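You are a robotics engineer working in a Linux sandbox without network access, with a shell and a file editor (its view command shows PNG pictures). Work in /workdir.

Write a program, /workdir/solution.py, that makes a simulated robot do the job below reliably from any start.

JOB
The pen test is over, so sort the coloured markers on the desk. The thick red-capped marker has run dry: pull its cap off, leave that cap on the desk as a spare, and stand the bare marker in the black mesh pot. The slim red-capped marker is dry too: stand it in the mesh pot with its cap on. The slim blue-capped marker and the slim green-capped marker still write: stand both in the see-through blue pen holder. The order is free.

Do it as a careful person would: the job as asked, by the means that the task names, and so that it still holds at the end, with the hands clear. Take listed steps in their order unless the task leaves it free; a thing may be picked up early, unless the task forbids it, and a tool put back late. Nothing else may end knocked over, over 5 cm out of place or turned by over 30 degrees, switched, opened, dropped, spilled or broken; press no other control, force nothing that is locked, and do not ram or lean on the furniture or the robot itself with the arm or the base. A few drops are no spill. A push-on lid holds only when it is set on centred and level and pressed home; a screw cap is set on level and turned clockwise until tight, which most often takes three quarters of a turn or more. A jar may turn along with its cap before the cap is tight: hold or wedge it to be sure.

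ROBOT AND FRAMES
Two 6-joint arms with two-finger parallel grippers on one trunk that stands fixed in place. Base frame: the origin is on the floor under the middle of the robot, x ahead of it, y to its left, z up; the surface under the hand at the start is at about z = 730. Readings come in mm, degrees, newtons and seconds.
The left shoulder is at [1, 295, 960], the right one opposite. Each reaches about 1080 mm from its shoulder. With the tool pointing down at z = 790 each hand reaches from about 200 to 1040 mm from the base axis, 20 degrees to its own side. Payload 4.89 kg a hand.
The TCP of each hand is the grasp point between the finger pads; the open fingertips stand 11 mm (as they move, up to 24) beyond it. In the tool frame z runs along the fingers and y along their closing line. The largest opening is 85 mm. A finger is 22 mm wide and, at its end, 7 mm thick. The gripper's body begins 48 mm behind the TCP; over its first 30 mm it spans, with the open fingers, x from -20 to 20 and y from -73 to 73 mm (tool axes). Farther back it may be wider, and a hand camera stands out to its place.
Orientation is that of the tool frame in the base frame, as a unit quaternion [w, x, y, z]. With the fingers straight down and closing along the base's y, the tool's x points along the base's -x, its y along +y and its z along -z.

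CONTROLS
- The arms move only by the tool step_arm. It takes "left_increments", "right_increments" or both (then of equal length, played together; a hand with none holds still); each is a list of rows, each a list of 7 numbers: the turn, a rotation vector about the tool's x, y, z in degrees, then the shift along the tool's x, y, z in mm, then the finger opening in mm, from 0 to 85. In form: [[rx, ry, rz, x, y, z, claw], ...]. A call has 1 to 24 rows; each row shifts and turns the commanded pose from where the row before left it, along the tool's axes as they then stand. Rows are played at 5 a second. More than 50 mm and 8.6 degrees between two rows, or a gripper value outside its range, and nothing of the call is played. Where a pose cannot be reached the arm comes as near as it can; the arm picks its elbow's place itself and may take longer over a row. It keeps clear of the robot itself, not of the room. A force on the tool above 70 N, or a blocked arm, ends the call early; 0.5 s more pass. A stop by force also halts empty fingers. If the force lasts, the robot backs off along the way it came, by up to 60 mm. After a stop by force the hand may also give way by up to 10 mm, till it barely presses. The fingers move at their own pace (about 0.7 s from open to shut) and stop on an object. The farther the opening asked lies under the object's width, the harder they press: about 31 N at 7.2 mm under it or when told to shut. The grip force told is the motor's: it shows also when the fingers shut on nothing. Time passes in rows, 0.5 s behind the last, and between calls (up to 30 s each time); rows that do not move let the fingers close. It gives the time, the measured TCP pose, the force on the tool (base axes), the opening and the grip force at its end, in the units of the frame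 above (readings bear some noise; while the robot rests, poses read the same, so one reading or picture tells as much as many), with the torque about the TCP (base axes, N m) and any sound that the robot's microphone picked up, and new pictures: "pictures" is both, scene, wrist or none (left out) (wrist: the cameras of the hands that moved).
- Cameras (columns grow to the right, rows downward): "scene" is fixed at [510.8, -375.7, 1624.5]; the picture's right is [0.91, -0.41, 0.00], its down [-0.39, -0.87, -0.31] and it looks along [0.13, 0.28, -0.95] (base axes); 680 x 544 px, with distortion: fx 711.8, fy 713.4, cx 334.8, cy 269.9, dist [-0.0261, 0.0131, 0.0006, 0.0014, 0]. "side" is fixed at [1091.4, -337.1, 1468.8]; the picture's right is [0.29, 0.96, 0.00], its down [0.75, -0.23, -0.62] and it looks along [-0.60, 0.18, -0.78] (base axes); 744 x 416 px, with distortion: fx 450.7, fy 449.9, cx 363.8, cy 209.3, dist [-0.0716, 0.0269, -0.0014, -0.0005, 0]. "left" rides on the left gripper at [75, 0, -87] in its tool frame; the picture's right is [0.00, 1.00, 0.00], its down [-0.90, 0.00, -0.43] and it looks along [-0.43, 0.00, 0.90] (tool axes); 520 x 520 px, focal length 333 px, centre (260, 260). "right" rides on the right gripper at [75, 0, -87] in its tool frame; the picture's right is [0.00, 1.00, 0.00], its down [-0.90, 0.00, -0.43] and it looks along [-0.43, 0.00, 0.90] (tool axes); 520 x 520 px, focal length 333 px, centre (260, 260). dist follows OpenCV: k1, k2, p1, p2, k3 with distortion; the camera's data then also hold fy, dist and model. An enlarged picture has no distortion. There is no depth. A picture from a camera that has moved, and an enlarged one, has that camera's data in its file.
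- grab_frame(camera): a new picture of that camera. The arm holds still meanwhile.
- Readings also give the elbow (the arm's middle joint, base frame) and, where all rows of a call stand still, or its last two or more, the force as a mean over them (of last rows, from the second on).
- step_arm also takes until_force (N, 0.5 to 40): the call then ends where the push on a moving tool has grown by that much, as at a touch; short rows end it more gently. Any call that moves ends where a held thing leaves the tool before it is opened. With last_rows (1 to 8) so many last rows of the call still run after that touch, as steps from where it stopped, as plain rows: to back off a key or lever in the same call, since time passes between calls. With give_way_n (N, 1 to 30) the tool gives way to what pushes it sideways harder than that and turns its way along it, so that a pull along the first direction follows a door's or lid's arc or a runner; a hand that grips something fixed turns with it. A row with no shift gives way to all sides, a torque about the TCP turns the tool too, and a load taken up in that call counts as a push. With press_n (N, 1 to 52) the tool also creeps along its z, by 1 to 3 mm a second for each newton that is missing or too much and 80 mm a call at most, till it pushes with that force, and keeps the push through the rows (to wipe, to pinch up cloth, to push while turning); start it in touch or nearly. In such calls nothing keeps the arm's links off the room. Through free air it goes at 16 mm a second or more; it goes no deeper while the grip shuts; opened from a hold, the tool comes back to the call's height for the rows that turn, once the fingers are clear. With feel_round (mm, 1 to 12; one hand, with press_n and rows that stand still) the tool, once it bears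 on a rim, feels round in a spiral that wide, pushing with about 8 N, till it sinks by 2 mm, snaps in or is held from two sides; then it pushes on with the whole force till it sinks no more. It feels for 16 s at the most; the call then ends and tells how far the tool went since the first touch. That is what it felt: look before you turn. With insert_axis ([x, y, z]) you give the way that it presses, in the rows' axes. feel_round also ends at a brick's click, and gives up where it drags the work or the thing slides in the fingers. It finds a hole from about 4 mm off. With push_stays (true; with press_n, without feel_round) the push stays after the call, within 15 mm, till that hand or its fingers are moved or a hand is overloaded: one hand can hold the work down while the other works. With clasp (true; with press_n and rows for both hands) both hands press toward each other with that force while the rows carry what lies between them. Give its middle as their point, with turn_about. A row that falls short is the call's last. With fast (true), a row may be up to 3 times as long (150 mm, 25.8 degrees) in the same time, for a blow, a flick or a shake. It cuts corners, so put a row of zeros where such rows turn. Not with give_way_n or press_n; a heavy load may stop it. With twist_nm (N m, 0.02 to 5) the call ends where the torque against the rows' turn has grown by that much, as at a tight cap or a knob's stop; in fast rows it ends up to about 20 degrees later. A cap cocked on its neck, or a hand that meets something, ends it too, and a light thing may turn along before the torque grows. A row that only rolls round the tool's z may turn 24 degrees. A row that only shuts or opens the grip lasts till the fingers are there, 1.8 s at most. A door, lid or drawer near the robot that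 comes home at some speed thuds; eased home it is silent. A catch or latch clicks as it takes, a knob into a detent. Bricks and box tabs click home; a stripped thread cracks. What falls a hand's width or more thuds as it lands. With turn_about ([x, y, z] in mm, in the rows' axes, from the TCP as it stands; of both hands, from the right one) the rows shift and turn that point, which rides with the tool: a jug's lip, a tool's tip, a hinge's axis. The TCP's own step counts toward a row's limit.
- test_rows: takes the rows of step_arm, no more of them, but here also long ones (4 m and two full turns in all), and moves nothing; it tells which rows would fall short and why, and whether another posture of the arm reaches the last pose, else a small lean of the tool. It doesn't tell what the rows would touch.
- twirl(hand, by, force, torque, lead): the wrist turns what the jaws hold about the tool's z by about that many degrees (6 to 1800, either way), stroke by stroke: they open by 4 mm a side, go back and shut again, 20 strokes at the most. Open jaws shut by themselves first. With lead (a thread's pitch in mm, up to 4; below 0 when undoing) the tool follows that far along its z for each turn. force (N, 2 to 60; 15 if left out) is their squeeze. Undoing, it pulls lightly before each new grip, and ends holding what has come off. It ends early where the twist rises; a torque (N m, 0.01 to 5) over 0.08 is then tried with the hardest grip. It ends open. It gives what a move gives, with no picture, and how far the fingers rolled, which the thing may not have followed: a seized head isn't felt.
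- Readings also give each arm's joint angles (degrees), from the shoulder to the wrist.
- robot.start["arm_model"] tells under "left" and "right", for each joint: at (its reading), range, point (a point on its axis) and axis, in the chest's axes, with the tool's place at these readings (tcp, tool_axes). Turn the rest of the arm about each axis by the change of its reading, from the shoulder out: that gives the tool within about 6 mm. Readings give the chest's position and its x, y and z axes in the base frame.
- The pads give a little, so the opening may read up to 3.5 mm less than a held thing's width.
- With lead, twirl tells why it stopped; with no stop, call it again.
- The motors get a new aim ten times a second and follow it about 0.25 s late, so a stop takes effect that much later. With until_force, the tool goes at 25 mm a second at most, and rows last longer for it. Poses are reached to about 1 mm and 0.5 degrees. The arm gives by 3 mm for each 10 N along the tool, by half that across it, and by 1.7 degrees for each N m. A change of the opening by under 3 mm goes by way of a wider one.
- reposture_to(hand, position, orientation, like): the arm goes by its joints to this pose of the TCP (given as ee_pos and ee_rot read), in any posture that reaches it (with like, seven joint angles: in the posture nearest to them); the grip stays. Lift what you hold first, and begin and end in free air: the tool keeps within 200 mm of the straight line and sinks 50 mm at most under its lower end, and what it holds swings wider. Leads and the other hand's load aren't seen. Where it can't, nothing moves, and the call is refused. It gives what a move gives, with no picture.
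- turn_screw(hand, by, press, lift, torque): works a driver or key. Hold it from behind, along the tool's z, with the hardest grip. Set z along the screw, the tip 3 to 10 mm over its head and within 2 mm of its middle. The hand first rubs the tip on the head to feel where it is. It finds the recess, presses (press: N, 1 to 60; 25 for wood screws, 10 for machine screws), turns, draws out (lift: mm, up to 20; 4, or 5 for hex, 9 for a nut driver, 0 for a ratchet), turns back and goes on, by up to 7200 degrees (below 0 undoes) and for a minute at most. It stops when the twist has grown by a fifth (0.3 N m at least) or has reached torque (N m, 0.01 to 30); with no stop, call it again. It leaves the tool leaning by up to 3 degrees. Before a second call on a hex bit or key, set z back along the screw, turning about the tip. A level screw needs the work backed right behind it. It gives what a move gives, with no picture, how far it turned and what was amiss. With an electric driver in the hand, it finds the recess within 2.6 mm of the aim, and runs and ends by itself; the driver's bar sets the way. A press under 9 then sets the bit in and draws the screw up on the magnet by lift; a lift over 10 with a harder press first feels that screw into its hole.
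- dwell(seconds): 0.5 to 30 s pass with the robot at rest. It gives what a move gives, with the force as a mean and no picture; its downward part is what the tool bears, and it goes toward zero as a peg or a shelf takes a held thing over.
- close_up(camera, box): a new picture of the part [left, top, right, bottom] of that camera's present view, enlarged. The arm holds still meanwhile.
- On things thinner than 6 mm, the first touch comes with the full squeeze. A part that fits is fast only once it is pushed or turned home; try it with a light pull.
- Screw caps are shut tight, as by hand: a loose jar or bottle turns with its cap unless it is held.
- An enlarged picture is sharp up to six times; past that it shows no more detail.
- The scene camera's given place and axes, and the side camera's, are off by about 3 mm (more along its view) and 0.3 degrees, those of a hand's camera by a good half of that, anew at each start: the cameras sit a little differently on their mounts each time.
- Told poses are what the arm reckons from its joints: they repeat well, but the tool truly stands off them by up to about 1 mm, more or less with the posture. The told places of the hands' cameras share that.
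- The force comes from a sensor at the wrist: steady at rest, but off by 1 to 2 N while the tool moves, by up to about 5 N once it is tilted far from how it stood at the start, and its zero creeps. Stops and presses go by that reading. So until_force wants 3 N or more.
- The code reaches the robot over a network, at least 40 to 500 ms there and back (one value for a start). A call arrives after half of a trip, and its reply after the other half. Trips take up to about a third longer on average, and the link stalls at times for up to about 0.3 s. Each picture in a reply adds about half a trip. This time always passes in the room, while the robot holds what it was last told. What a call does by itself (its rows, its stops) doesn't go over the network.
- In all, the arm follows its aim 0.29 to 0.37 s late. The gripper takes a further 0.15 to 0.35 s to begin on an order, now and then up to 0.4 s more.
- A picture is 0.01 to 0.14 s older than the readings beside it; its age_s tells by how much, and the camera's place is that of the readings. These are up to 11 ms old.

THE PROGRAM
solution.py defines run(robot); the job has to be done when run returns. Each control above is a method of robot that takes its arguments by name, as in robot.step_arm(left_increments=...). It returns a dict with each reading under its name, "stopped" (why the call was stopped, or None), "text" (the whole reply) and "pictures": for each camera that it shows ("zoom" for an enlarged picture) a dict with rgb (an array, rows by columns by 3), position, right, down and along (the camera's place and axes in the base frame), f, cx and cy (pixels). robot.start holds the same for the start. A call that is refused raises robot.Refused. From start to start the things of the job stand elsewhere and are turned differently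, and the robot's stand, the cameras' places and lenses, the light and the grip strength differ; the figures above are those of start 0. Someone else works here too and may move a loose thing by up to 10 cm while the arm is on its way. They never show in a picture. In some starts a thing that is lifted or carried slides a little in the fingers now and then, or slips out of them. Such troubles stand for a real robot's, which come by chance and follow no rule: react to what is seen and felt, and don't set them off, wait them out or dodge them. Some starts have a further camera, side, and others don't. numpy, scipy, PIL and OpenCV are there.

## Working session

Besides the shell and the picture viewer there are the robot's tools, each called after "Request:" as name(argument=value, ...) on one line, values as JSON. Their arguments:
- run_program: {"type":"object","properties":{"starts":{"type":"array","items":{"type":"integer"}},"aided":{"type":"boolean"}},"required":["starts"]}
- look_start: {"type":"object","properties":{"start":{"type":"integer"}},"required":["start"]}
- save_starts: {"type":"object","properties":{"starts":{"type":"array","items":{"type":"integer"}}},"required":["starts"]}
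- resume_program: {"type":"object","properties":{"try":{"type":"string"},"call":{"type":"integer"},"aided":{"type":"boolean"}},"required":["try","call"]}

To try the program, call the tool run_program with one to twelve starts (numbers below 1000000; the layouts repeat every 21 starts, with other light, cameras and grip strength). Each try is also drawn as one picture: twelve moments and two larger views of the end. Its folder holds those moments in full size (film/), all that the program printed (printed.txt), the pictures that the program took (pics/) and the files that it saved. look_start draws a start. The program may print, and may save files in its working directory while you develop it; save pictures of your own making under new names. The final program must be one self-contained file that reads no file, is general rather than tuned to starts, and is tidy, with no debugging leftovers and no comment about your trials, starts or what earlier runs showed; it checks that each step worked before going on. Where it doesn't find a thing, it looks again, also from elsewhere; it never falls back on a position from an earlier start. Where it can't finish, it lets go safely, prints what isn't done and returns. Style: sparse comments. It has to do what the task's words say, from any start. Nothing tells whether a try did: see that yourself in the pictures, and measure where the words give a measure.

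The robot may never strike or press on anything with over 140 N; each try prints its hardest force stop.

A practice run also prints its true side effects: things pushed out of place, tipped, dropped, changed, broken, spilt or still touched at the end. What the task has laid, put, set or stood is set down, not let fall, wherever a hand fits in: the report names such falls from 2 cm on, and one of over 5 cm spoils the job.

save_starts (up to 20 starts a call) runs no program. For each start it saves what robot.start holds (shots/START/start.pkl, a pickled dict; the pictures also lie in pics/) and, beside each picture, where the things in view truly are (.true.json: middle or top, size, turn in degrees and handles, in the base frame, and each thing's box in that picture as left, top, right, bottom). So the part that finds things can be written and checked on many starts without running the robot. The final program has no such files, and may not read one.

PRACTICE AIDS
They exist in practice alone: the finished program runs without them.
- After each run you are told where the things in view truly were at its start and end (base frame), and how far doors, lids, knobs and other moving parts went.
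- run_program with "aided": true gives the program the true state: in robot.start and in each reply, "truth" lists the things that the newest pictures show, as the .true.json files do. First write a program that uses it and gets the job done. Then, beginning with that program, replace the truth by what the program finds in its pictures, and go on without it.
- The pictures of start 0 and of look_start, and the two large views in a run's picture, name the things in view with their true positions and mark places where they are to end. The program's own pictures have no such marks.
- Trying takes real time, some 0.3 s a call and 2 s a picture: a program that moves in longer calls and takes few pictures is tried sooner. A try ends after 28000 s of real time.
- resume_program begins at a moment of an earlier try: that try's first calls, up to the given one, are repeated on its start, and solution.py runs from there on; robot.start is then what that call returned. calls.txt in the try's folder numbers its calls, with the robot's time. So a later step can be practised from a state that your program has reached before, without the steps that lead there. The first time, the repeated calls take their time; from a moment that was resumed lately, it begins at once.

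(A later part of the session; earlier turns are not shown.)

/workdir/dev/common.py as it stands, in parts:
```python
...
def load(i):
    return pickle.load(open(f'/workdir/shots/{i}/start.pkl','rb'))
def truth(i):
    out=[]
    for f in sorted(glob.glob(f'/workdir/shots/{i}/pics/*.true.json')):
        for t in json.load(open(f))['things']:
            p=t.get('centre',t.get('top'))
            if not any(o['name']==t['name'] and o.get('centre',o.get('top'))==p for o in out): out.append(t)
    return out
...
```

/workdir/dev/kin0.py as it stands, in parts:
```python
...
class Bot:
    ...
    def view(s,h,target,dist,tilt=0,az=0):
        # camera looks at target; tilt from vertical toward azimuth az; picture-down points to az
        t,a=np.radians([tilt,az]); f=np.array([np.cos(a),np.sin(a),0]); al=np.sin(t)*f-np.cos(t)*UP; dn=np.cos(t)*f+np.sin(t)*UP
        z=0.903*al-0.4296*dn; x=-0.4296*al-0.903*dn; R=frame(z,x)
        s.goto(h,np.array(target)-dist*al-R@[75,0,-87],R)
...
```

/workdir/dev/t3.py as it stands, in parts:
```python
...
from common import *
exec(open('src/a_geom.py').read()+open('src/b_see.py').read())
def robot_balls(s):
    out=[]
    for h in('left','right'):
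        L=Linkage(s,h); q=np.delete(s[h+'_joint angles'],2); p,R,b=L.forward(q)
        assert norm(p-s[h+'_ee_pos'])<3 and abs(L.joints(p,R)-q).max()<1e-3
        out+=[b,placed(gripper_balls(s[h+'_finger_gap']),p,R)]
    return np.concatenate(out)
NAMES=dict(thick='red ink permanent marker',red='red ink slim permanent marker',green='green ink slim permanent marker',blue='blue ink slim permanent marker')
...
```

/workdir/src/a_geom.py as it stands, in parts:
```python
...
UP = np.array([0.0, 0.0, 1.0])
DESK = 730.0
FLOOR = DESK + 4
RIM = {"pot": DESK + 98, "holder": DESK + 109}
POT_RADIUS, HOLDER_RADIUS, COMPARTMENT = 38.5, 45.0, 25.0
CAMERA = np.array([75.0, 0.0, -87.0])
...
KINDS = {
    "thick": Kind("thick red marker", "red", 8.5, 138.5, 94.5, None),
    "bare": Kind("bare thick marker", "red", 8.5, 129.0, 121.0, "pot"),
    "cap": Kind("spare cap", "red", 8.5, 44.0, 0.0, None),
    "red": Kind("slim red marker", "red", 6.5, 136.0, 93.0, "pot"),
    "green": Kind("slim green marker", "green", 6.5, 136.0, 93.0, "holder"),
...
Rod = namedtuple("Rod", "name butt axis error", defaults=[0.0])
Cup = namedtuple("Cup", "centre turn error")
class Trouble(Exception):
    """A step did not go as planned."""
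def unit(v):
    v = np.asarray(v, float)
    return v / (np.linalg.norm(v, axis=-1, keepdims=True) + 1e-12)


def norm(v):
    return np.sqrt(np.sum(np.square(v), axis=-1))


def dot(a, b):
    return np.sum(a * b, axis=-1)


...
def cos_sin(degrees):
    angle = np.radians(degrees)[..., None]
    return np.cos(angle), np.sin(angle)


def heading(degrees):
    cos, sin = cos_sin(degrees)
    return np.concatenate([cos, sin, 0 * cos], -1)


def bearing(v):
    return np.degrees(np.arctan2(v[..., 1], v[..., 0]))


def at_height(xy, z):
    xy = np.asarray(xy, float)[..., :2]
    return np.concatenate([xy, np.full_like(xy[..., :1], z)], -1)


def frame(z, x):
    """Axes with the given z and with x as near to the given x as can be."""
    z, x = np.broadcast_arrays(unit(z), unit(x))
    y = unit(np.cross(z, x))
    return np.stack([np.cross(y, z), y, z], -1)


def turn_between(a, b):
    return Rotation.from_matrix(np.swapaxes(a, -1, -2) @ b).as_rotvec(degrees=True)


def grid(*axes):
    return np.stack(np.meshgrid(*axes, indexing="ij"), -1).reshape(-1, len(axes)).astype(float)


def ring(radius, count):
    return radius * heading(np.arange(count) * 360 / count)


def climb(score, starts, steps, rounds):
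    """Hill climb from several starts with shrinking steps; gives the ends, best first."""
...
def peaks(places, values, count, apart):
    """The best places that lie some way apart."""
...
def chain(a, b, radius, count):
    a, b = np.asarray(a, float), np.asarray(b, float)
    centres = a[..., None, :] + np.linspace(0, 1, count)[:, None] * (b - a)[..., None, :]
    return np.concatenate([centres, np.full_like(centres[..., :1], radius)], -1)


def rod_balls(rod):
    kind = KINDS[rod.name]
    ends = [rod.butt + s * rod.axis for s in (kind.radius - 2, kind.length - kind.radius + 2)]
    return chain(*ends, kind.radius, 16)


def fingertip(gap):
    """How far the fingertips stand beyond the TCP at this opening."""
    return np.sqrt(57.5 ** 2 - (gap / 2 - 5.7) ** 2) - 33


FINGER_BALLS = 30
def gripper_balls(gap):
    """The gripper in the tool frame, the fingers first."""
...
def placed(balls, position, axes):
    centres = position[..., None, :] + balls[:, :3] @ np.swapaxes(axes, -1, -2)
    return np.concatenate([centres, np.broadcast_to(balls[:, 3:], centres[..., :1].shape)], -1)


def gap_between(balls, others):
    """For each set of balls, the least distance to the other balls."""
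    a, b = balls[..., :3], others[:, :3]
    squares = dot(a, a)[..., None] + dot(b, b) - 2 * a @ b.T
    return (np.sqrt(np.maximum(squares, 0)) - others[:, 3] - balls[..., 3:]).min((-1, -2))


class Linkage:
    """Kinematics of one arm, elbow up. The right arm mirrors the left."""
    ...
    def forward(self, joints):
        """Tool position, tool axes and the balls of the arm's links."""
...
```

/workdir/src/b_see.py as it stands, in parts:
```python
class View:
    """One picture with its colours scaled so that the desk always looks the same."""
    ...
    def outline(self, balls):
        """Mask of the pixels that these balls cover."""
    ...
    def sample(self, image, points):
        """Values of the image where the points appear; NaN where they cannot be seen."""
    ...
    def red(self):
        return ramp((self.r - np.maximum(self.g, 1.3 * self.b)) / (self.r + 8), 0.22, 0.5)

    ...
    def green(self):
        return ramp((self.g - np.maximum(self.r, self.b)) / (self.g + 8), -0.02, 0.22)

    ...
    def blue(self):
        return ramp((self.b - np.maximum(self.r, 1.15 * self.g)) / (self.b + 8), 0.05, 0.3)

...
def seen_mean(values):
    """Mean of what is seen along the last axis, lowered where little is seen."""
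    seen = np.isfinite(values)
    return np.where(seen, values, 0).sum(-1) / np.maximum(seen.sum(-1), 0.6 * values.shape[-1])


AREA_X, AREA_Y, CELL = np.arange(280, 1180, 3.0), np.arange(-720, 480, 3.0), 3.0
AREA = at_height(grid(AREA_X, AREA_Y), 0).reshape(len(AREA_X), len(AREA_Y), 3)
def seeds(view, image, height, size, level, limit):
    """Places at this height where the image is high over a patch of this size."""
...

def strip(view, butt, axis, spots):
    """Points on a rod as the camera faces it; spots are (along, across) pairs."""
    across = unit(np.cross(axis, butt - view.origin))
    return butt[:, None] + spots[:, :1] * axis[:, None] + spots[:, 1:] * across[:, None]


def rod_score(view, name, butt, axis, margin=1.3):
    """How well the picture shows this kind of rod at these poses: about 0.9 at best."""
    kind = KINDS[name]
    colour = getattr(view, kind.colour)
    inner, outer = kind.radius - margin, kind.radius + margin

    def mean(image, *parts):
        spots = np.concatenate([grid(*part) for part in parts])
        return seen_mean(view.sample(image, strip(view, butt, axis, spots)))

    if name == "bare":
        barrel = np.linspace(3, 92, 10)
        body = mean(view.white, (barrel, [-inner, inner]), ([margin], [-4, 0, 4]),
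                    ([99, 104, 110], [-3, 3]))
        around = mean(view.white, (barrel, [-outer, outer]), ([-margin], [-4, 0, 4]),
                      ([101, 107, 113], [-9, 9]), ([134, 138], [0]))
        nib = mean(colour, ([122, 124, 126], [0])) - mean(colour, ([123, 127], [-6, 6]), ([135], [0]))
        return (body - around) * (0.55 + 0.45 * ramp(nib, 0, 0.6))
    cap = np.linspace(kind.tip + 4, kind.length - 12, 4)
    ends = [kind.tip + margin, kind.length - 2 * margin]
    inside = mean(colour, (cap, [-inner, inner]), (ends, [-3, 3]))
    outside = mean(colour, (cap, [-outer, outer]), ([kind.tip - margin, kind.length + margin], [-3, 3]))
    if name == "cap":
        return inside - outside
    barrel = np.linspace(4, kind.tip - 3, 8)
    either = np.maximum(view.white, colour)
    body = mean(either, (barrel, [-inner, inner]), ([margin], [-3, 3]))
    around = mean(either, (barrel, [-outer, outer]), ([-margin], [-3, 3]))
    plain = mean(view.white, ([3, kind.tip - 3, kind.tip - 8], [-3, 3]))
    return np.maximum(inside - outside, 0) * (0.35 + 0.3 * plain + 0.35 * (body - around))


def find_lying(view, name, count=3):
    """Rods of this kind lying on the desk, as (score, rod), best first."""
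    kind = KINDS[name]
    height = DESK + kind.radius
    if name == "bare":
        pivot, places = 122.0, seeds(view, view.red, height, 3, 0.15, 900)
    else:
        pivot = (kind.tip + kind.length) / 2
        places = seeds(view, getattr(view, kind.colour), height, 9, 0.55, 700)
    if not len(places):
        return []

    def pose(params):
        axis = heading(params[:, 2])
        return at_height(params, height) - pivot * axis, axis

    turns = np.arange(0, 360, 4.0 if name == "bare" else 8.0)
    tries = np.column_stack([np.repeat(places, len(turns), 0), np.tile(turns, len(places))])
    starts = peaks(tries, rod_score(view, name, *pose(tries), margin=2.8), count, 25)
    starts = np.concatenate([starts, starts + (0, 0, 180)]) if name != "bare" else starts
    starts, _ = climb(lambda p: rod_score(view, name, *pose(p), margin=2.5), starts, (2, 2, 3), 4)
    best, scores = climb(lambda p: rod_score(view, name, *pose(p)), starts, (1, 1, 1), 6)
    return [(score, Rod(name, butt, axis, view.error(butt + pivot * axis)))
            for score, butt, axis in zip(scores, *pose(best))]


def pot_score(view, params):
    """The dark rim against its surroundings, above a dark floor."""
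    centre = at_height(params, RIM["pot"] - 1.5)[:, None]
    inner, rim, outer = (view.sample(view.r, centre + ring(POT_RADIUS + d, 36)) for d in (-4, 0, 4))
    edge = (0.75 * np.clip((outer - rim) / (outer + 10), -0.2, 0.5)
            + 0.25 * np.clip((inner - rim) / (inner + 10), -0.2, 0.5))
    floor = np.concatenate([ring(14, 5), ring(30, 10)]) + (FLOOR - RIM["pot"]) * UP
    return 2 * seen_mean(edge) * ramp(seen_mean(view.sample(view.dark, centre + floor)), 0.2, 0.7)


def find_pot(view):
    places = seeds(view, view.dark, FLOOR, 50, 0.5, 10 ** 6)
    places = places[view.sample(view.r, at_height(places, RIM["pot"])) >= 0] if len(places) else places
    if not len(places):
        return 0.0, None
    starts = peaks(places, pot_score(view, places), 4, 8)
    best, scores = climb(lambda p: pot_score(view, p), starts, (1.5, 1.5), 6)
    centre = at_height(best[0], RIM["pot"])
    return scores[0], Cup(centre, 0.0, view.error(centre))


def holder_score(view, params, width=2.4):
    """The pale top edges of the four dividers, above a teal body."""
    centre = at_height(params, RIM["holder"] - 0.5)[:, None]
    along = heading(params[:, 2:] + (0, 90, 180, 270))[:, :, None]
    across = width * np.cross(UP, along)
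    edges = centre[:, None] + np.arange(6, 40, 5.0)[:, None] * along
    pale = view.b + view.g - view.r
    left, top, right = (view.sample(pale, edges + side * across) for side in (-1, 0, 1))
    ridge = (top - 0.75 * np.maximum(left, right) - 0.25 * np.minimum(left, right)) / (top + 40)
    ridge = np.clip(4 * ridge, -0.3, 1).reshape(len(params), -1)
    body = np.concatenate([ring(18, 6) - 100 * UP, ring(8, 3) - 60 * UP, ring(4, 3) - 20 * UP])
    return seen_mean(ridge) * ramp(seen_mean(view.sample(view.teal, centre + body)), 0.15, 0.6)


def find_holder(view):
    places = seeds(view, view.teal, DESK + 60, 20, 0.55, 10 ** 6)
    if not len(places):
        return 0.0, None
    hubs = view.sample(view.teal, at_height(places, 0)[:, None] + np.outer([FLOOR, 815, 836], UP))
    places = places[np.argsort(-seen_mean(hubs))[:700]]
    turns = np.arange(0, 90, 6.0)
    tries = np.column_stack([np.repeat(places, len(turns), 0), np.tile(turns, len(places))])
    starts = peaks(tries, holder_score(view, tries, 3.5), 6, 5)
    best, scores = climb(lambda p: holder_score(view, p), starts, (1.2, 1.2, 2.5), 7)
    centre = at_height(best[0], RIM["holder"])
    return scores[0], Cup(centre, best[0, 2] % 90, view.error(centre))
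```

View /workdir/dev/a.png

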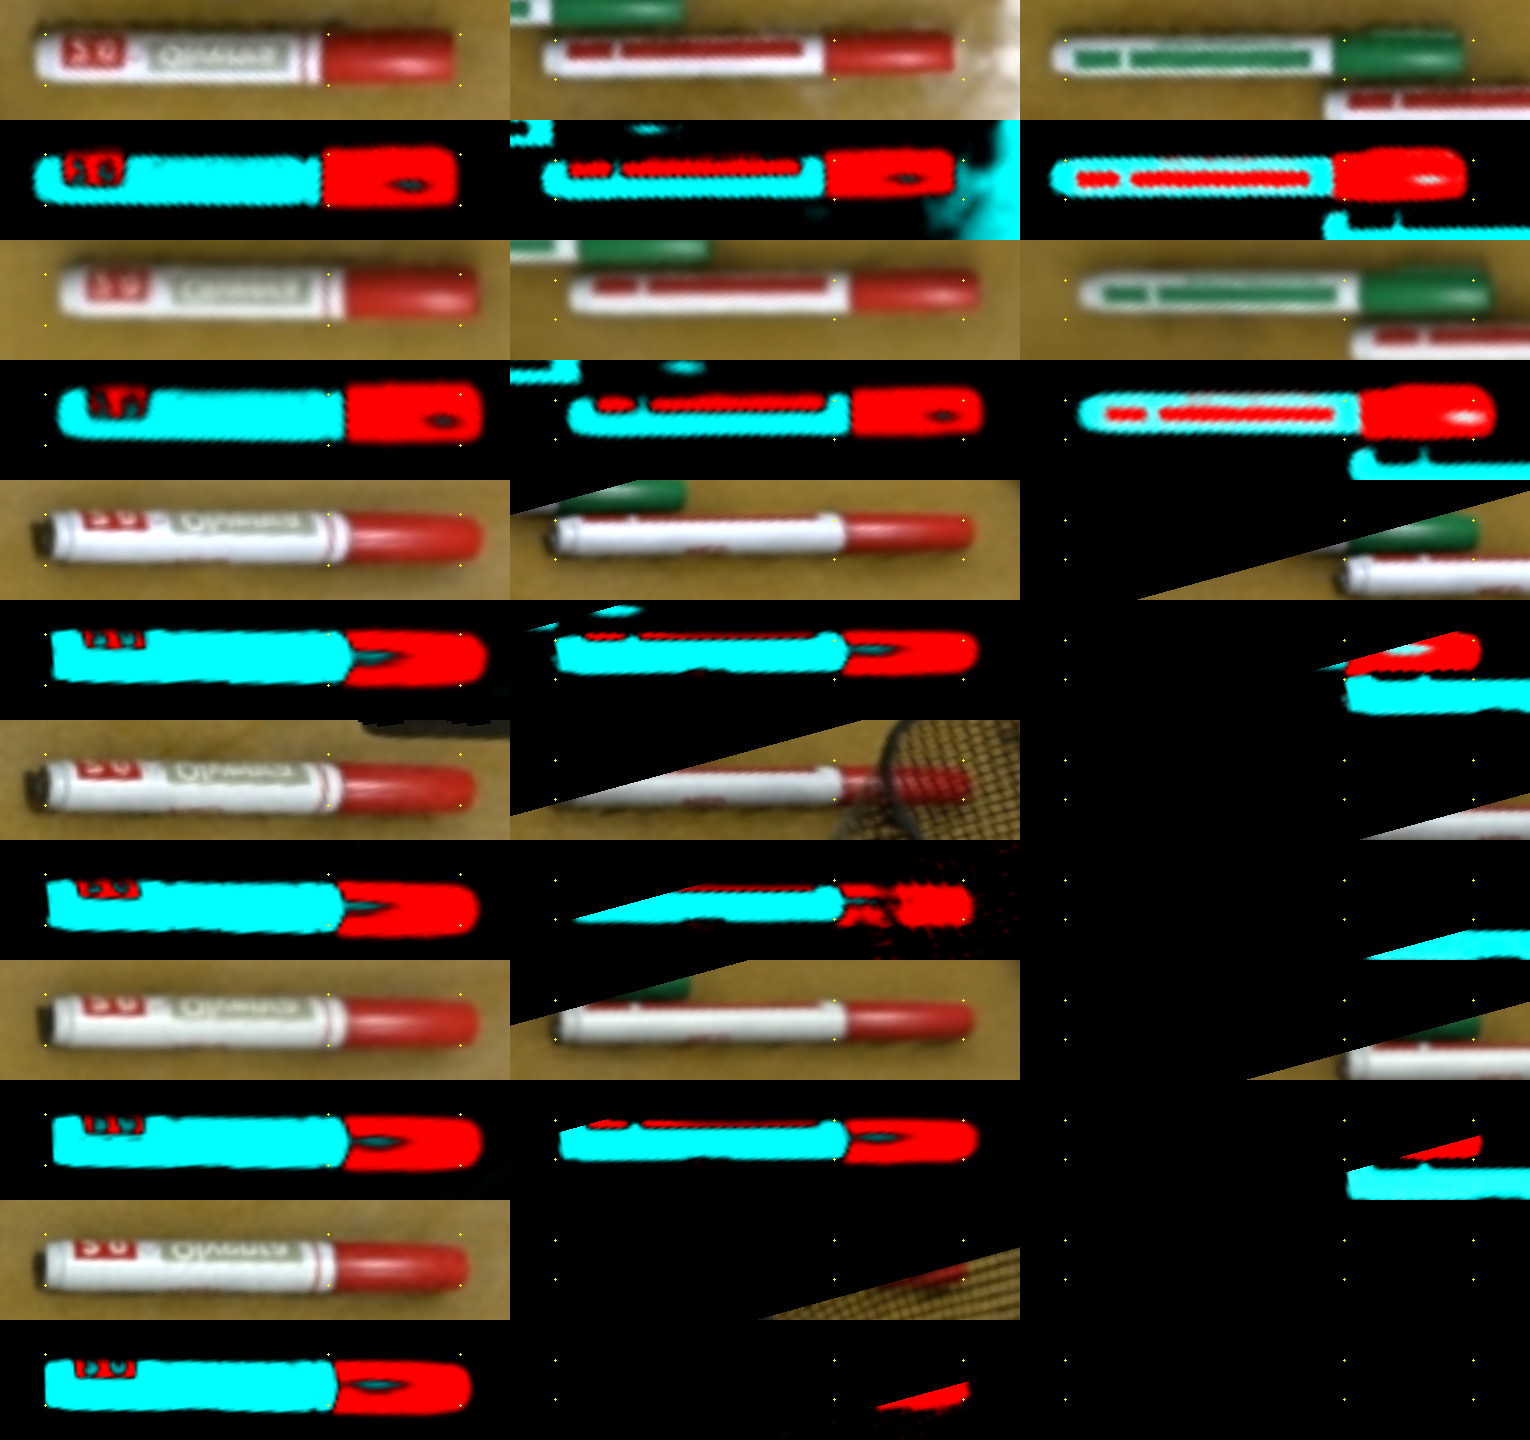

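```bash
cd /workdir; python3 - <<'E'
s=open('src/b_see.py').read()
s=s.replace("/ (self.r + 8), 0.22, 0.5)","/ (self.r + 8), 0.3, 0.56)")
s=s.replace("/ (self.g + 8), -0.02, 0.22)","/ (self.g + 8), 0.05, 0.3)")
s=s.replace("/ (self.b + 8), 0.05, 0.3)","/ (self.b + 8), 0.08, 0.33)")
old=s[s.index("def strip("):s.index("def rod_score(")]
s=s.replace(old,'''def strip(view, butt, axis, radius, spots):
    """Points on and beside the side of a rod that faces the camera; spots are (along, across)."""
    across = unit(np.cross(axis, butt - view.origin))
    bulge = np.sqrt(np.maximum(radius ** 2 - spots[:, 1] ** 2, 0))
    return butt[:, None] + np.column_stack([spots, bulge]) @ np.stack(
        [axis, across, np.cross(axis, across)], 1)


''')
s=s.replace("strip(view, butt, axis, spots)))","strip(view, butt, axis, kind.radius, spots)))")
s=s.replace("(0.35 + 0.3 * plain + 0.35 * (body - around))","(0.2 + 0.25 * plain + 0.55 * (body - around))")
s=s.replace("np.linspace(kind.tip + 4, kind.length - 12, 4)","np.linspace(kind.tip + 4, kind.length - 16, 4)")
open('src/b_see.py','w').write(s)
E
cat > dev/t5.py <<'E'
import sys; sys.path.insert(0,'dev')
from t3 import *
R={}
for i in range(40):
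    s=load(i); T=truth(i); rb=robot_balls(s)
    for c,p in s['pictures'].items():
        v=View(p,c in('left','right'),rb); F={n:find_lying(v,n) for n in('thick','red')}
        for n in F:
            t=[t for t in T if t['name']==NAMES[n]][0]; a=heading(np.array(t['yaw']+90.)); b=np.array(t['centre'])-(64.5 if n=='thick' else 63.5)*a
            sc={m:max([sc for sc,r in F[m] if norm(r.butt+115*r.axis-b-115*a)<20 and r.axis@a>.9]+[0]) for m in F}
            o=sc['red' if n=='thick' else 'thick']
            if max(sc.values())>.3: R.setdefault((n,'w' if v.on_hand else c),[]).append((sc[n],sc[n]-o))
for k,r in sorted(R.items()): print(k,len(r),np.percentile(r,[0,10,50,100],axis=0).T.round(2).tolist())
E
python3 dev/t5.py; python3 dev/t3.py 0 20 thick,green,blue,bare
```

```text
('red', 'scene') 39 [[0.4, 0.52, 0.64, 0.8], [0.06, 0.19, 0.3, 0.42]]
('red', 'side') 33 [[0.31, 0.33, 0.41, 0.64], [-0.01, 0.02, 0.11, 0.28]]
('red', 'w') 55 [[0.31, 0.36, 0.44, 0.75], [0.02, 0.1, 0.21, 0.42]]
('thick', 'scene') 34 [[0.28, 0.44, 0.63, 0.81], [-0.11, 0.12, 0.28, 0.38]]
('thick', 'side') 38 [[0.32, 0.34, 0.4, 0.75], [0.09, 0.12, 0.19, 0.38]]
('thick', 'w') 44 [[0.3, 0.43, 0.71, 0.89], [-0.07, 0.12, 0.37, 0.61]]
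('bare', 'scene') ok 11 / 20 score [0.29 0.36 0.4  0.5 ] err [ 6.4 17.8] rel 2.4 ang [-2.5  2.2  4.3] bad [(11, 0.44, 20), (1, 0.42, 27), (18, 0.41, 22), (7, 0.39, 24)]
('bare', 'side') ok 15 / 20 score [0.31 0.33 0.35 0.39] err [ 7.4 18.5] rel 2.0 ang [-3.7  2.1  3.5] bad [(3, 0.39, 24), (12, 0.37, 27), (14, 0.35, 25), (15, 0.32, 22)]
('bare', 'w') ok 15 / 40 score [0.4  0.41 0.43 0.51] err [ 5.6 17.5] rel 4.8 ang [-12.9  -1.5   2.5] bad [(2, 0.51, 170), (5, 0.48, 173), (17, 0.48, 164), (19, 0.48, 177)]
('blue', 'scene') ok 20 / 20 score [0.61 0.63 0.8  0.88] err [5.2 9.8] rel 1.3 ang [-0.8 -0.4  0.4] bad []
('blue', 'side') ok 20 / 20 score [0.38 0.41 0.55 0.63] err [2.2 5.9] rel 0.8 ang [-1.  -0.2  1.3] bad []
('blue', 'w') ok 20 / 37 score [0.55 0.58 0.67 0.83] err [2.3 3.7] rel 1.0 ang [-0.9 -0.5 -0. ] bad [(13, 0.23, 759), (2, 0.19, 763), (8, 0.17, 768), (3, 0.17, 760)]
('green', 'scene') ok 20 / 20 score [0.5  0.51 0.6  0.73] err [4.6 9.6] rel 1.4 ang [-0.6  0.   0.6] bad []
('green', 'side') ok 20 / 20 score [0.27 0.3  0.42 0.61] err [3.1 8.5] rel 1.1 ang [-1.8 -0.4  1.5] bad []
('green', 'w') ok 28 / 32 score [0.29 0.43 0.48 0.9 ] err [3.3 7.3] rel 1.7 ang [-2.   1.1  1.8] bad [(5, 0.19, 18), (14, 0.18, 4), (19, 0.16, 4), (18, 0.11, 10)]
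('thick', 'scene') ok 19 / 20 score [0.37 0.47 0.66 0.78] err [ 5.  10.9] rel 1.5 ang [-2.9 -0.3  0.4] bad [(5, 0.35, 178)]
('thick', 'side') ok 18 / 20 score [0.22 0.34 0.4  0.62] err [2.8 5.9] rel 0.8 ang [-1.3 -0.1  0.6] bad [(0, 0.39, 180), (4, 0.33, 181)]
('thick', 'w') ok 25 / 39 score [0.22 0.37 0.71 0.89] err [ 2.9 19.5] rel 3.4 ang [-5.1  0.3  1.1] bad [(10, 0.36, 177), (12, 0.32, 180), (1, 0.31, 178), (8, 0.3, 180)]
{'thick': 4.906968116760254, 'green': 2.563009738922119, 'blue': 4.792893171310425, 'bare': 7.716975688934326}
```

```bash
cd /workdir; python3 - <<'E'
s=open('src/b_see.py').read()
old=s[s.index("def find_lying("):s.index("def pot_score(")]
s=s.replace(old,'''def pivot_of(name):
    """The middle of the coloured part, measured from the butt."""
    return (KINDS[name].tip + KINDS[name].length) / 2


def place_of(thing):
    return thing.centre if isinstance(thing, Cup) else thing.butt + pivot_of(thing.name) * thing.axis


def lying_pose(name, params):
    axis = heading(params[:, 2])
    return at_height(params, DESK + KINDS[name].radius) - pivot_of(name) * axis, axis


def fit_lying(view, name, starts):
    """Refines guesses (x, y, bearing) of a lying rod; gives (score, rod), best first."""
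    for margin, steps, rounds in ((2.5, (2.5, 2.5, 3), 5), (1.3, (1, 1, 1), 6)):
        starts, scores = climb(lambda p: rod_score(view, name, *lying_pose(name, p), margin),
                               starts, steps, rounds)
    return [(score, Rod(name, butt, axis, view.error(butt + pivot_of(name) * axis)))
            for score, butt, axis in zip(scores, *lying_pose(name, starts))]


def find_lying(view, name):
    kind = KINDS[name]
    size, level, step = (3, 0.05, 4.0) if name == "bare" else (9, 0.55, 8.0)
    places = seeds(view, getattr(view, kind.colour), DESK + kind.radius, size, level, 900)
    if not len(places):
        return []
    turns = np.arange(0, 360, step)
    tries = np.column_stack([np.repeat(places, len(turns), 0), np.tile(turns, len(places))])
    starts = peaks(tries, rod_score(view, name, *lying_pose(name, tries), 2.8), 4, 25)
    return fit_lying(view, name, np.concatenate([starts, starts + (0, 0, 180)]))


def find_held(view, load, position, axes):
    """Where a rod sits in the fingers now, in the tool frame, with its score."""
    along = dot(fingertip(13) * UP - load.butt, load.axis) + 6
    hold, across = load.butt + along * load.axis, np.cross([0, 1, 0], load.axis)

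    def pose(params):
        cos, sin = cos_sin(params[:, 0])
        axis = cos * load.axis + sin * across
        return hold + params[:, 2:] * (0, 1, 0) - (along + params[:, 1:2]) * axis, axis

    def score(params, margin):
        butt, axis = pose(params)
        value = rod_score(view, load.name, position + butt @ axes.T, axis @ axes.T, margin)
        return value - abs(params) @ (0.002, 0.002, 0.004)

    tries = grid(np.arange(-36, 37, 2), np.arange(-24, 25, 2), [-2, 0, 2])
    starts = peaks(tries, score(tries, 2.0), 4, 5)
    best, scores = climb(lambda p: score(p, 1.3), starts, (1, 1, 0.8), 5)
    butt, axis = pose(best[:1] * (1, 1, 0))
    return scores[0], Rod(load.name, butt[0], axis[0])


def find_standing(views, name, cup):
    """The likeliest pose of a marker that stands in its container, with its score."""
    kind = KINDS[name]
    coloured = np.linspace(122, 127, 3) if name == "bare" else np.linspace(108, 132, 5)
    plain = np.linspace(70, 114, 6) if name == "bare" else np.linspace(55, 89, 4)
    images = []
    for view in views:
        reach = 0.5 * view.error(cup.centre) * view.picture["f"] / norm(cup.centre - view.origin)
        kernel = np.ones((2 * int(reach) + 1,) * 2, np.uint8)
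        colour = getattr(view, kind.colour)
        pale = view.white if name == "bare" else np.maximum(view.white, colour)
        images.append([cv2.dilate(np.nan_to_num(im), kernel) + 0 * im for im in (colour, pale)])

    def pose(params):
        butt = at_height(cup.centre[:2] + params[:, :2], FLOOR)
        return butt, unit(cup.centre + at_height(params[:, 2:], 0) - butt)

    def score(params):
        butt, axis = pose(params)
        tops, bodies = [], []
        for view, (colour, pale) in zip(views, images):
            for found, image, spots in ((tops, colour, coloured), (bodies, pale, plain)):
                across = [0] if name == "bare" and image is colour else [-3, 3]
                found.append(view.sample(image, strip(view, butt, axis, 0, grid(spots, across))))
        top, body = seen_mean(np.hstack(tops)), seen_mean(np.hstack(bodies))
        if kind.home == "holder":
            value = top - 0.004 * norm(params[:, :2] - params[:, 2:])
        else:
            value = 0.35 * top + 0.65 * body if name == "bare" else top * (0.7 + 0.3 * body)
        outside = np.maximum(norm(params[:, :2]), norm(params[:, 2:])) - 33
        return value - 0.05 * np.maximum(outside, 0)

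    tries = grid(*[np.arange(-30, 31, step) for step in (15, 15, 5, 5)])
    starts = tries[np.argsort(-score(tries))[:5]]
    best, scores = climb(score, starts, (5, 5, 2, 2), 4)
    butt, axis = pose(best[:1])
    return scores[0], Rod(name, butt[0], axis[0])


''')
old=s[s.index("def find_pot("):s.index("def holder_score(")]
s=s.replace(old,'')
old=s[s.index("def find_holder("):]
s=s.replace(old,'''def fit_cup(view, name, starts):
    """Refines guesses (x, y, turn) of a container; gives (score, cup), best first."""
    score, steps = (pot_score, (1.5, 1.5, 0)) if name == "pot" else (holder_score, (1.2, 1.2, 2.5))
    best, scores = climb(lambda p: score(view, p), starts, steps, 7)
    return [(value, Cup(centre, turn % 90, view.error(centre)))
            for value, centre, turn in zip(scores, at_height(best, RIM[name]), best[:, 2])]


def find_cup(view, name, near=None):
    """Searches the whole view, or only round the place where the container was."""
    if near is not None:
        places = near.centre[:2] + grid(*[np.arange(-12, 13, 2)] * 2)
    elif name == "pot":
        places = seeds(view, view.dark, FLOOR, 50, 0.45, 20000)
    else:
        places = seeds(view, view.teal, DESK + 60, 20, 0.55, 20000)
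        hubs = at_height(places, 0)[:, None] + np.outer([FLOOR, 815, 836], UP)
        places = places[np.argsort(-seen_mean(view.sample(view.teal, hubs)))[:700]]
    if not len(places):
        return []
    turns = [0.0] if name == "pot" else np.arange(0, 90, 6.0)
    tries = np.column_stack([np.repeat(places, len(turns), 0), np.tile(turns, len(places))])
    rough = pot_score(view, tries) if name == "pot" else holder_score(view, tries, 3.5)
    return fit_cup(view, name, peaks(tries, rough, 6, 5))

''')
open('src/b_see.py','w').write(s)
E
cat > src/c_world.py <<'E'

def same_place(a, b):
    aligned = isinstance(a, Cup) or abs(dot(a.axis, b.axis)) > 0.9
    return aligned and norm(place_of(a) - place_of(b)) < 8 + a.error + b.error


def support(thing, finds):
    """The summed scores of the views that show something at this place."""
    return sum(max([s for s, other in found if same_place(thing, other)], default=0)
               for found in finds)


def agreed(finds, least):
    """The sharpest sighting at the place that the views support best, or None."""
    sure = [thing for found in finds for score, thing in found if score > least]
    if not sure:
        return None
    best = max(sure, key=lambda thing: support(thing, finds))
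    there = [(s, thing) for found in finds for s, thing in found if same_place(best, thing)]
    top = max(s for s, _ in there)
    return min((thing for s, thing in there if s > 0.75 * top), key=lambda thing: thing.error)


def from_rod(points, rod):
    """Distance of points from a rod's surface."""
    kind = KINDS[rod.name]
    along = np.clip((points - rod.butt) @ rod.axis, 3, kind.length - 3)
    return norm(points - rod.butt - along[..., None] * rod.axis) - kind.radius


class World:
    """What is known of the desk: the job's things, the other clutter and the wall."""

    LEVELS = (3, 20, 36, 52, 68, 84)

    def __init__(self):
        self.lying, self.standing, self.cups = {}, {}, {}
        self.doubted = []
        self.wall = -np.inf
        self.edge = None
        self.to_clutter = np.full((len(self.LEVELS), *AREA.shape[:2]), 999.0)
        self.to_unknown = np.zeros(AREA.shape[:2])

    @staticmethod
    def cell(points):
        return (np.clip((points[..., 0] - AREA_X[0]) / CELL + 0.5, 0, len(AREA_X) - 1).astype(int),
                np.clip((points[..., 1] - AREA_Y[0]) / CELL + 0.5, 0, len(AREA_Y) - 1).astype(int))

    def outline_desk(self, views):
        wood = sum(view.sample(view.wood, AREA + DESK * UP) > 0.5 for view in views if view.on_hand)
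        labels, count = ndimage.label(ndimage.binary_opening(wood > 0, iterations=3))
        if count:
            points = AREA[labels == 1 + np.bincount(labels.ravel())[1:].argmax()][:, :2]
            if self.edge is not None:
                points = np.concatenate([points, self.edge[:, 0]])
            self.edge = cv2.convexHull(points.astype(np.float32))
            self.wall = self.edge[:, 0, 1].min() - 3

    def on_desk(self, thing):
        place = tuple(map(float, place_of(thing)[:2]))
        inset = 25 if isinstance(thing, Cup) else -15
        return self.edge is None or cv2.pointPolygonTest(self.edge, place, True) > inset

    def locate_cup(self, views, name):
        finds = [[f for f in find_cup(view, name) if self.on_desk(f[1])] for view in views]
        return agreed(finds, 0.3)

    def plausible(self, rod):
        """Whether a rod could lie here: on the desk, and not inside anything known."""
        line = rod_balls(rod)[:, :3]
        clear = all(norm((line - cup.centre)[:, :2]).min() > 32 for cup in self.cups.values())
        apart = all(np.mean(from_rod(line, other) < 0) < 0.4 for other in self.lying.values())
        return clear and apart and self.on_desk(rod)

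    def locate_rods(self, views, names):
        finds = {name: [find_lying(view, name) for view in views] for name in names}
        self.lying = {}
        for name in names:
            rival = finds.get({"red": "thick", "thick": "red"}.get(name))
            doubts = [rod for rod in self.doubted if rod.name == name]
            fair = [[(score * 0.75 ** sum(same_place(rod, d) for d in doubts), rod)
                     for score, rod in found if score > 0.15 and self.plausible(rod)
                     and not (rival and support(rod, rival) > support(rod, finds[name]))]
                    for found in finds[name]]
            rod = agreed(fair, 0.45 if name == "bare" else 0.36)
            if rod:
                self.lying[name] = rod

    def known_balls(self):
        walls = [chain(at_height(cup.centre + spot, DESK + 10), cup.centre + spot - 10 * UP, 22, 5)
                 for cup in self.cups.values() for spot in [0 * UP, *ring(26, 8)]]
        rods = [rod_balls(rod) for rod in (*self.lying.values(), *self.standing.values())]
        return np.concatenate(walls + rods + [np.zeros((0, 4))])

    def map_clutter(self, views):
        """Carves away all space through which some view sees bare desk."""
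        points = AREA + (DESK + np.array(self.LEVELS))[:, None, None, None] * UP
        bare, blocked = np.zeros((2, *points.shape[:-1]), int)
        for view in views:
            error = 3.0 if view.on_hand else 8.0
            hidden = view.outline(self.known_balls() + (0, 0, 0, error + 2))
            hidden |= np.isnan(view.wood) | (view.glare > 0.5)
            wood = cv2.medianBlur(((view.wood > 0.5) | hidden).astype(np.uint8), 3)
            reach = int(round(error * view.picture["f"] / (view.origin[2] - DESK) * 0.8))
            wood = cv2.erode(wood, np.ones((2 * reach + 1,) * 2, np.uint8)).astype(np.float32)
            wood[hidden] = np.nan
            values = view.sample(wood, points)
            bare += values > 0.5
            blocked += values <= 0.5
        taken = np.logical_and.accumulate((bare == 0) & (blocked >= 2))
        taken = ndimage.binary_opening(taken, np.ones((1, 2, 2)))
        taken[:, 0, 0] = True
        self.to_clutter = CELL * np.stack([ndimage.distance_transform_edt(~t) for t in taken])
        seen_bare = ndimage.binary_closing(bare[0] > 0)
        self.to_unknown = CELL * ndimage.distance_transform_edt(seen_bare)

    def room(self, points, skip=None):
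        """Distance of points from the wall, the containers and the job's markers."""
        distance = points[..., 1] - self.wall
        for name, cup in self.cups.items():
            out = np.hypot(points[..., 0] - cup.centre[0], points[..., 1] - cup.centre[1])
            side = abs(out - POT_RADIUS) - 1.5 if name == "pot" else out - HOLDER_RADIUS
            if name != skip:
                distance = np.minimum(distance, np.hypot(
                    np.maximum(side, 0), np.maximum(points[..., 2] - RIM[name], 0)))
        low = points[..., 2] < DESK + 230
        for rod in (*self.lying.values(), *self.standing.values()):
            if rod.name != skip:
                distance[low] = np.minimum(distance[low], from_rod(points[low], rod))
        return distance

    def clutter(self, points):
        """Distance of points from the other things, as far as the views bound them."""
        tops = DESK + np.array(self.LEVELS[1:] + (self.LEVELS[-1] + 10,))
        beside = np.moveaxis(self.to_clutter[(slice(None), *self.cell(points))], 0, -1)
        return np.hypot(beside, np.maximum(points[..., 2:] - tops, 0)).min(-1)

E
cat > src/d_hands.py <<'E'

class Hands:
    """Moves the two arms and takes pictures."""

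    def __init__(self, robot):
        self.robot, self.reading = robot, robot.start
        self.links = {hand: Linkage(robot.start, hand) for hand in ("right", "left")}
        self.opening = dict.fromkeys(self.links, 85.0)
        self.load = dict.fromkeys(self.links)
        self.fixed_cameras = [c for c in robot.start["pictures"] if c not in self.links]
        self.gains = {}

    def pose(self, hand):
        w, x, y, z = self.reading[hand + "_ee_rot"]
        return np.array(self.reading[hand + "_ee_pos"], float), Rotation.from_quat([x, y, z, w]).as_matrix()

    def gap(self, hand):
        return float(np.clip(self.reading[hand + "_finger_gap"], 0, 85))

    def joints(self, hand):
        return np.delete(self.reading[hand + "_joint angles"], 2)

    def balls(self, hand):
        links = self.links[hand].forward(self.joints(hand))[2]
        return np.concatenate([placed(gripper_balls(self.gap(hand)), *self.pose(hand)), links])

    def holds(self, hand):
        load = self.load[hand]
        return load is not None and self.gap(hand) > 2 * KINDS[load.name].radius - 7

    def look(self, camera):
        picture = self.robot.grab_frame(camera=camera)["pictures"][camera]
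        balls = np.concatenate([self.balls(hand) for hand in self.links])
        view = View(picture, camera in self.links, balls, self.gains.get(camera))
        self.gains[camera] = view.gain
        return view

    def play(self, paths, touch=None):
        """Plays a list of poses for each given hand. True where it ended at a touch."""
        rows = {}
        for hand, path in paths.items():
            poses = [self.pose(hand), *path]
            rows[hand + "_increments"] = [
                np.r_[turn_between(a, b), (q - p) @ a, self.opening[hand]].tolist()
                for (p, a), (q, b) in zip(poses, poses[1:])]
        guard = {"until_force": touch} if touch else {}
        for first in range(0, len(path), 24):
            part = {key: value[first:first + 24] for key, value in rows.items()}
            self.reading = self.robot.step_arm(**part, **guard, pictures="none")
            stopped = self.reading["stopped"]
            for hand, load in self.load.items():
                if load and not self.holds(hand):
                    self.load[hand] = None
                    raise Trouble(f"the {KINDS[load.name].title} left the fingers")
            if stopped and touch:
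                return True
            if stopped:
                raise Trouble(stopped)
        for hand, path in paths.items():
            position, axes = self.pose(hand)
            if norm(position - path[-1][0]) > 8 or norm(turn_between(axes, path[-1][1])) > 3:
                raise Trouble(f"the {hand} hand fell short")
        return False

    def line(self, hand, position, axes=None, step=35.0, touch=None):
        start = self.pose(hand)
        path = straight(start, (position, start[1] if axes is None else axes), step)
        return self.play({hand: path}, touch)

    def shift(self, hand, by, **options):
        return self.line(hand, self.pose(hand)[0] + by, **options)

    def fingers(self, hand, opening):
        self.opening[hand] = float(opening)
        if opening > 0:
            self.load[hand] = None
        self.play({hand: [self.pose(hand)]})


def straight(start, goal, step):
    """Poses along a straight line, without the start."""
    turn = turn_between(start[1], goal[1])
    count = int(max(norm(goal[0] - start[0]) / step, norm(turn) / 7)) + 1
    return [(start[0] + f * (goal[0] - start[0]),
             start[1] @ Rotation.from_rotvec(f * turn, degrees=True).as_matrix())
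            for f in np.arange(1, count + 1) / count]


def by_joints(link, start, goal, step):
    """Poses along an even turn of all joints, without the start; None if out of reach."""
    a, b = link.joints(*start), link.joints(*goal)
    if not np.isfinite(a + b).all():
        return None
    shares = np.linspace(0, 1, 60)
    position, axes, _ = link.forward(a + shares[:, None] * (b - a))
    effort = np.maximum(norm(np.diff(position, axis=0)), 5.5 * norm(turn_between(axes[:-1], axes[1:])))
    done = np.r_[0, np.cumsum(effort + 1e-6)] / step
    shares = np.interp(np.linspace(0, done[-1], int(done[-1]) + 2)[1:], done, shares)
    return list(zip(*link.forward(a + shares[:, None] * (b - a))[:2]))

E
cat > src/e_plan.py <<'E'

# A grip: where along the rod, the angle between the fingers and the way to the butt, whether
# the camera is on the butt's side (1) or not (-1), the roll about the rod, the opening.
Grip = namedtuple("Grip", "hand along slant side roll opening")
Plan = namedtuple("Plan", "value action arguments")
OTHER = {"left": "right", "right": "left"}
HOVER, PULL, RELEASE = 130.0, 48.0, 11.0


def grips_for(name, alongs, slants, sides=(1,), rolls=(0,)):
    width = 2 * KINDS[name].radius
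    return [Grip(hand, *row) for hand in OTHER
            for row in grid(alongs, slants, sides, rolls, (width + 16, width + 9))]


def grip_pose(rod, grip):
    """The tool pose for a grip on a lying rod, with the fingertips just off the desk."""
    (cos, sin), (roll_cos, roll_sin) = cos_sin(grip.slant), cos_sin(grip.roll)
    up = roll_cos * UP + roll_sin * np.cross(rod.axis, UP)
    axes = frame(-cos * rod.axis - sin * up, grip.side * (cos * up - sin * rod.axis))
    corner = 11 * abs(axes[2, 0]) + (grip.opening / 2 + 7) * abs(axes[2, 1])
    tip = rod.butt + grip.along * rod.axis + (corner + 0.8 - KINDS[rod.name].radius) / roll_cos * up
    return tip - fingertip(grip.opening) * axes[:, 2], axes


def in_tool(rod, position, axes):
    return Rod(rod.name, (rod.butt - position) @ axes, rod.axis @ axes)


def in_base(rod, position, axes):
    return Rod(rod.name, position + axes @ rod.butt, axes @ rod.axis)


def worth(room, clutter, slack):
    """How good poses are with these margins: 0 at best, minus infinity where one is impossible."""
    value = (np.minimum(room, 10) - 10 + 0.5 * (np.clip(clutter, -24, 8) - 8)
             + 0.25 * (np.minimum(slack, 12) - 12))
    return np.where(room > 0.5, value, -np.inf)


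class Planner:
    """Chooses grips, poses and paths that keep clear of everything known."""

    def __init__(self, hands, world):
        self.hands, self.world = hands, world
        self.stand_values = {}

    def margins(self, hand, position, axes, opening, load=None, skip=None, other=None):
        """For tool poses: room to known things, room to clutter, and joint slack."""
        link, world = self.hands.links[hand], self.world
        joints = link.joints(position, axes)
        slack = link.slack(joints)
        room, clutter = np.full((2, len(slack)), -99.0)
        if other is None:
            other = self.hands.balls(OTHER[hand])
        tool = gripper_balls(opening)
        if load:
            tool = np.concatenate([tool, rod_balls(load)])
        reachable = np.flatnonzero(slack > 0)
        for part in np.array_split(reachable, len(reachable) // 100 + 1) if len(reachable) else ():
            balls = np.concatenate([placed(tool, position[part], axes[part]),
                                    link.forward(joints[part])[2]], 1)
            points, radii = balls[..., :3], balls[..., 3]
            height = points[..., 2] - DESK + 20 * (np.arange(radii.shape[1]) < FINGER_BALLS)
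            room[part] = (np.minimum(world.room(points, skip), height) - radii).min(1)
            clutter[part] = (world.clutter(points) - radii).min(1)
            low, high = points.min((0, 1)) - 170, points.max((0, 1)) + 170
            near = other[((other[:, :3] > low) & (other[:, :3] < high)).all(1)]
            if len(near):
                room[part] = np.minimum(room[part], gap_between(balls, near) - 8)
        return room, clutter, slack

    def grip_worth(self, rod, grips, other=None):
        """The worth of each grip, with the straight way down to it."""
        values = np.zeros(len(grips))
        heights = np.outer([0, 45, 90, HOVER], UP)
        for hand, opening in {(grip.hand, grip.opening) for grip in grips}:
            chosen = [k for k, g in enumerate(grips) if (g.hand, g.opening) == (hand, opening)]
            position, axes = map(np.array, zip(*(grip_pose(rod, grips[k]) for k in chosen)))
            margins = self.margins(hand, (position[:, None] + heights).reshape(-1, 3),
                                   np.repeat(axes, len(heights), 0), opening, None, rod.name, other)
            narrow = opening < 2 * KINDS[rod.name].radius + 12
            values[chosen] = worth(*(m.reshape(len(chosen), -1).min(1) for m in margins)) - 2 * narrow
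        return values

    def stand_pose(self, hand, load):
        """The best tool pose for standing the held marker in its container, with its worth."""
        kind, world = KINDS[load.name], self.world
        cup = world.cups[kind.home]
        if kind.home == "pot":
            spots, leans = np.concatenate([[0 * UP], ring(11, 6), ring(21, 10)]), (0, 8, 16)
        else:
            spots, leans = COMPARTMENT * heading(cup.turn + np.arange(45, 360, 90)), (0,)
        tries = grid(np.arange(0, 360, 15), leans, np.arange(len(spots)), (0, 4, 8, 12))
        way, (cos, sin), drop = heading(tries[:, 0]), cos_sin(tries[:, 1]), tries[:, 3]
        axis = cos * UP + sin * way
        butt = at_height(cup.centre + spots[tries[:, 2].astype(int)], FLOOR) + drop[:, None] * UP
        axes = frame(axis, way) @ frame(load.axis, UP).T
        position = butt - axes @ load.butt
        link, rise = self.hands.links[hand], (RIM[kind.home] + 18 - butt[:, 2:]) * UP
        slack = np.minimum(*(link.slack(link.joints(position + k * rise, axes)) for k in (0, 1)))

        line = rod_balls(Rod(load.name, butt, axis))[..., :3]
        skip = "holder" if kind.home == "holder" else None
        space = np.min([world.room(line + k * rise[:, None], skip).min(1) for k in (0, 0.35, 0.7)], 0)
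        space -= kind.radius
        values = 0.5 * (np.minimum(space, 16) - 16) - 0.3 * drop - 0.04 * tries[:, 1]
        if kind.home == "holder":
            values += 0.03 * (norm((butt - link.base)[:, :2]) - norm((cup.centre - link.base)[:2]) - 25)
        chosen = np.flatnonzero((slack > 0) & (space > -6))
        if not len(chosen):
            return -np.inf, None
        opening = 2 * kind.radius + RELEASE
        chosen = chosen[np.argsort(-values[chosen])[:900]]
        room, clutter, _ = self.margins(hand, position[chosen], axes[chosen], opening)
        values = values[chosen] + worth(1.4 * room, clutter, slack[chosen])
        for k in np.argsort(-values)[:30]:
            best = chosen[k]
            above = position[best] + np.outer([0.15, 0.3, 0.6, 1], rise[best])
            if self.margins(hand, above, axes[[best] * 4], opening)[0].min() > 0.5:
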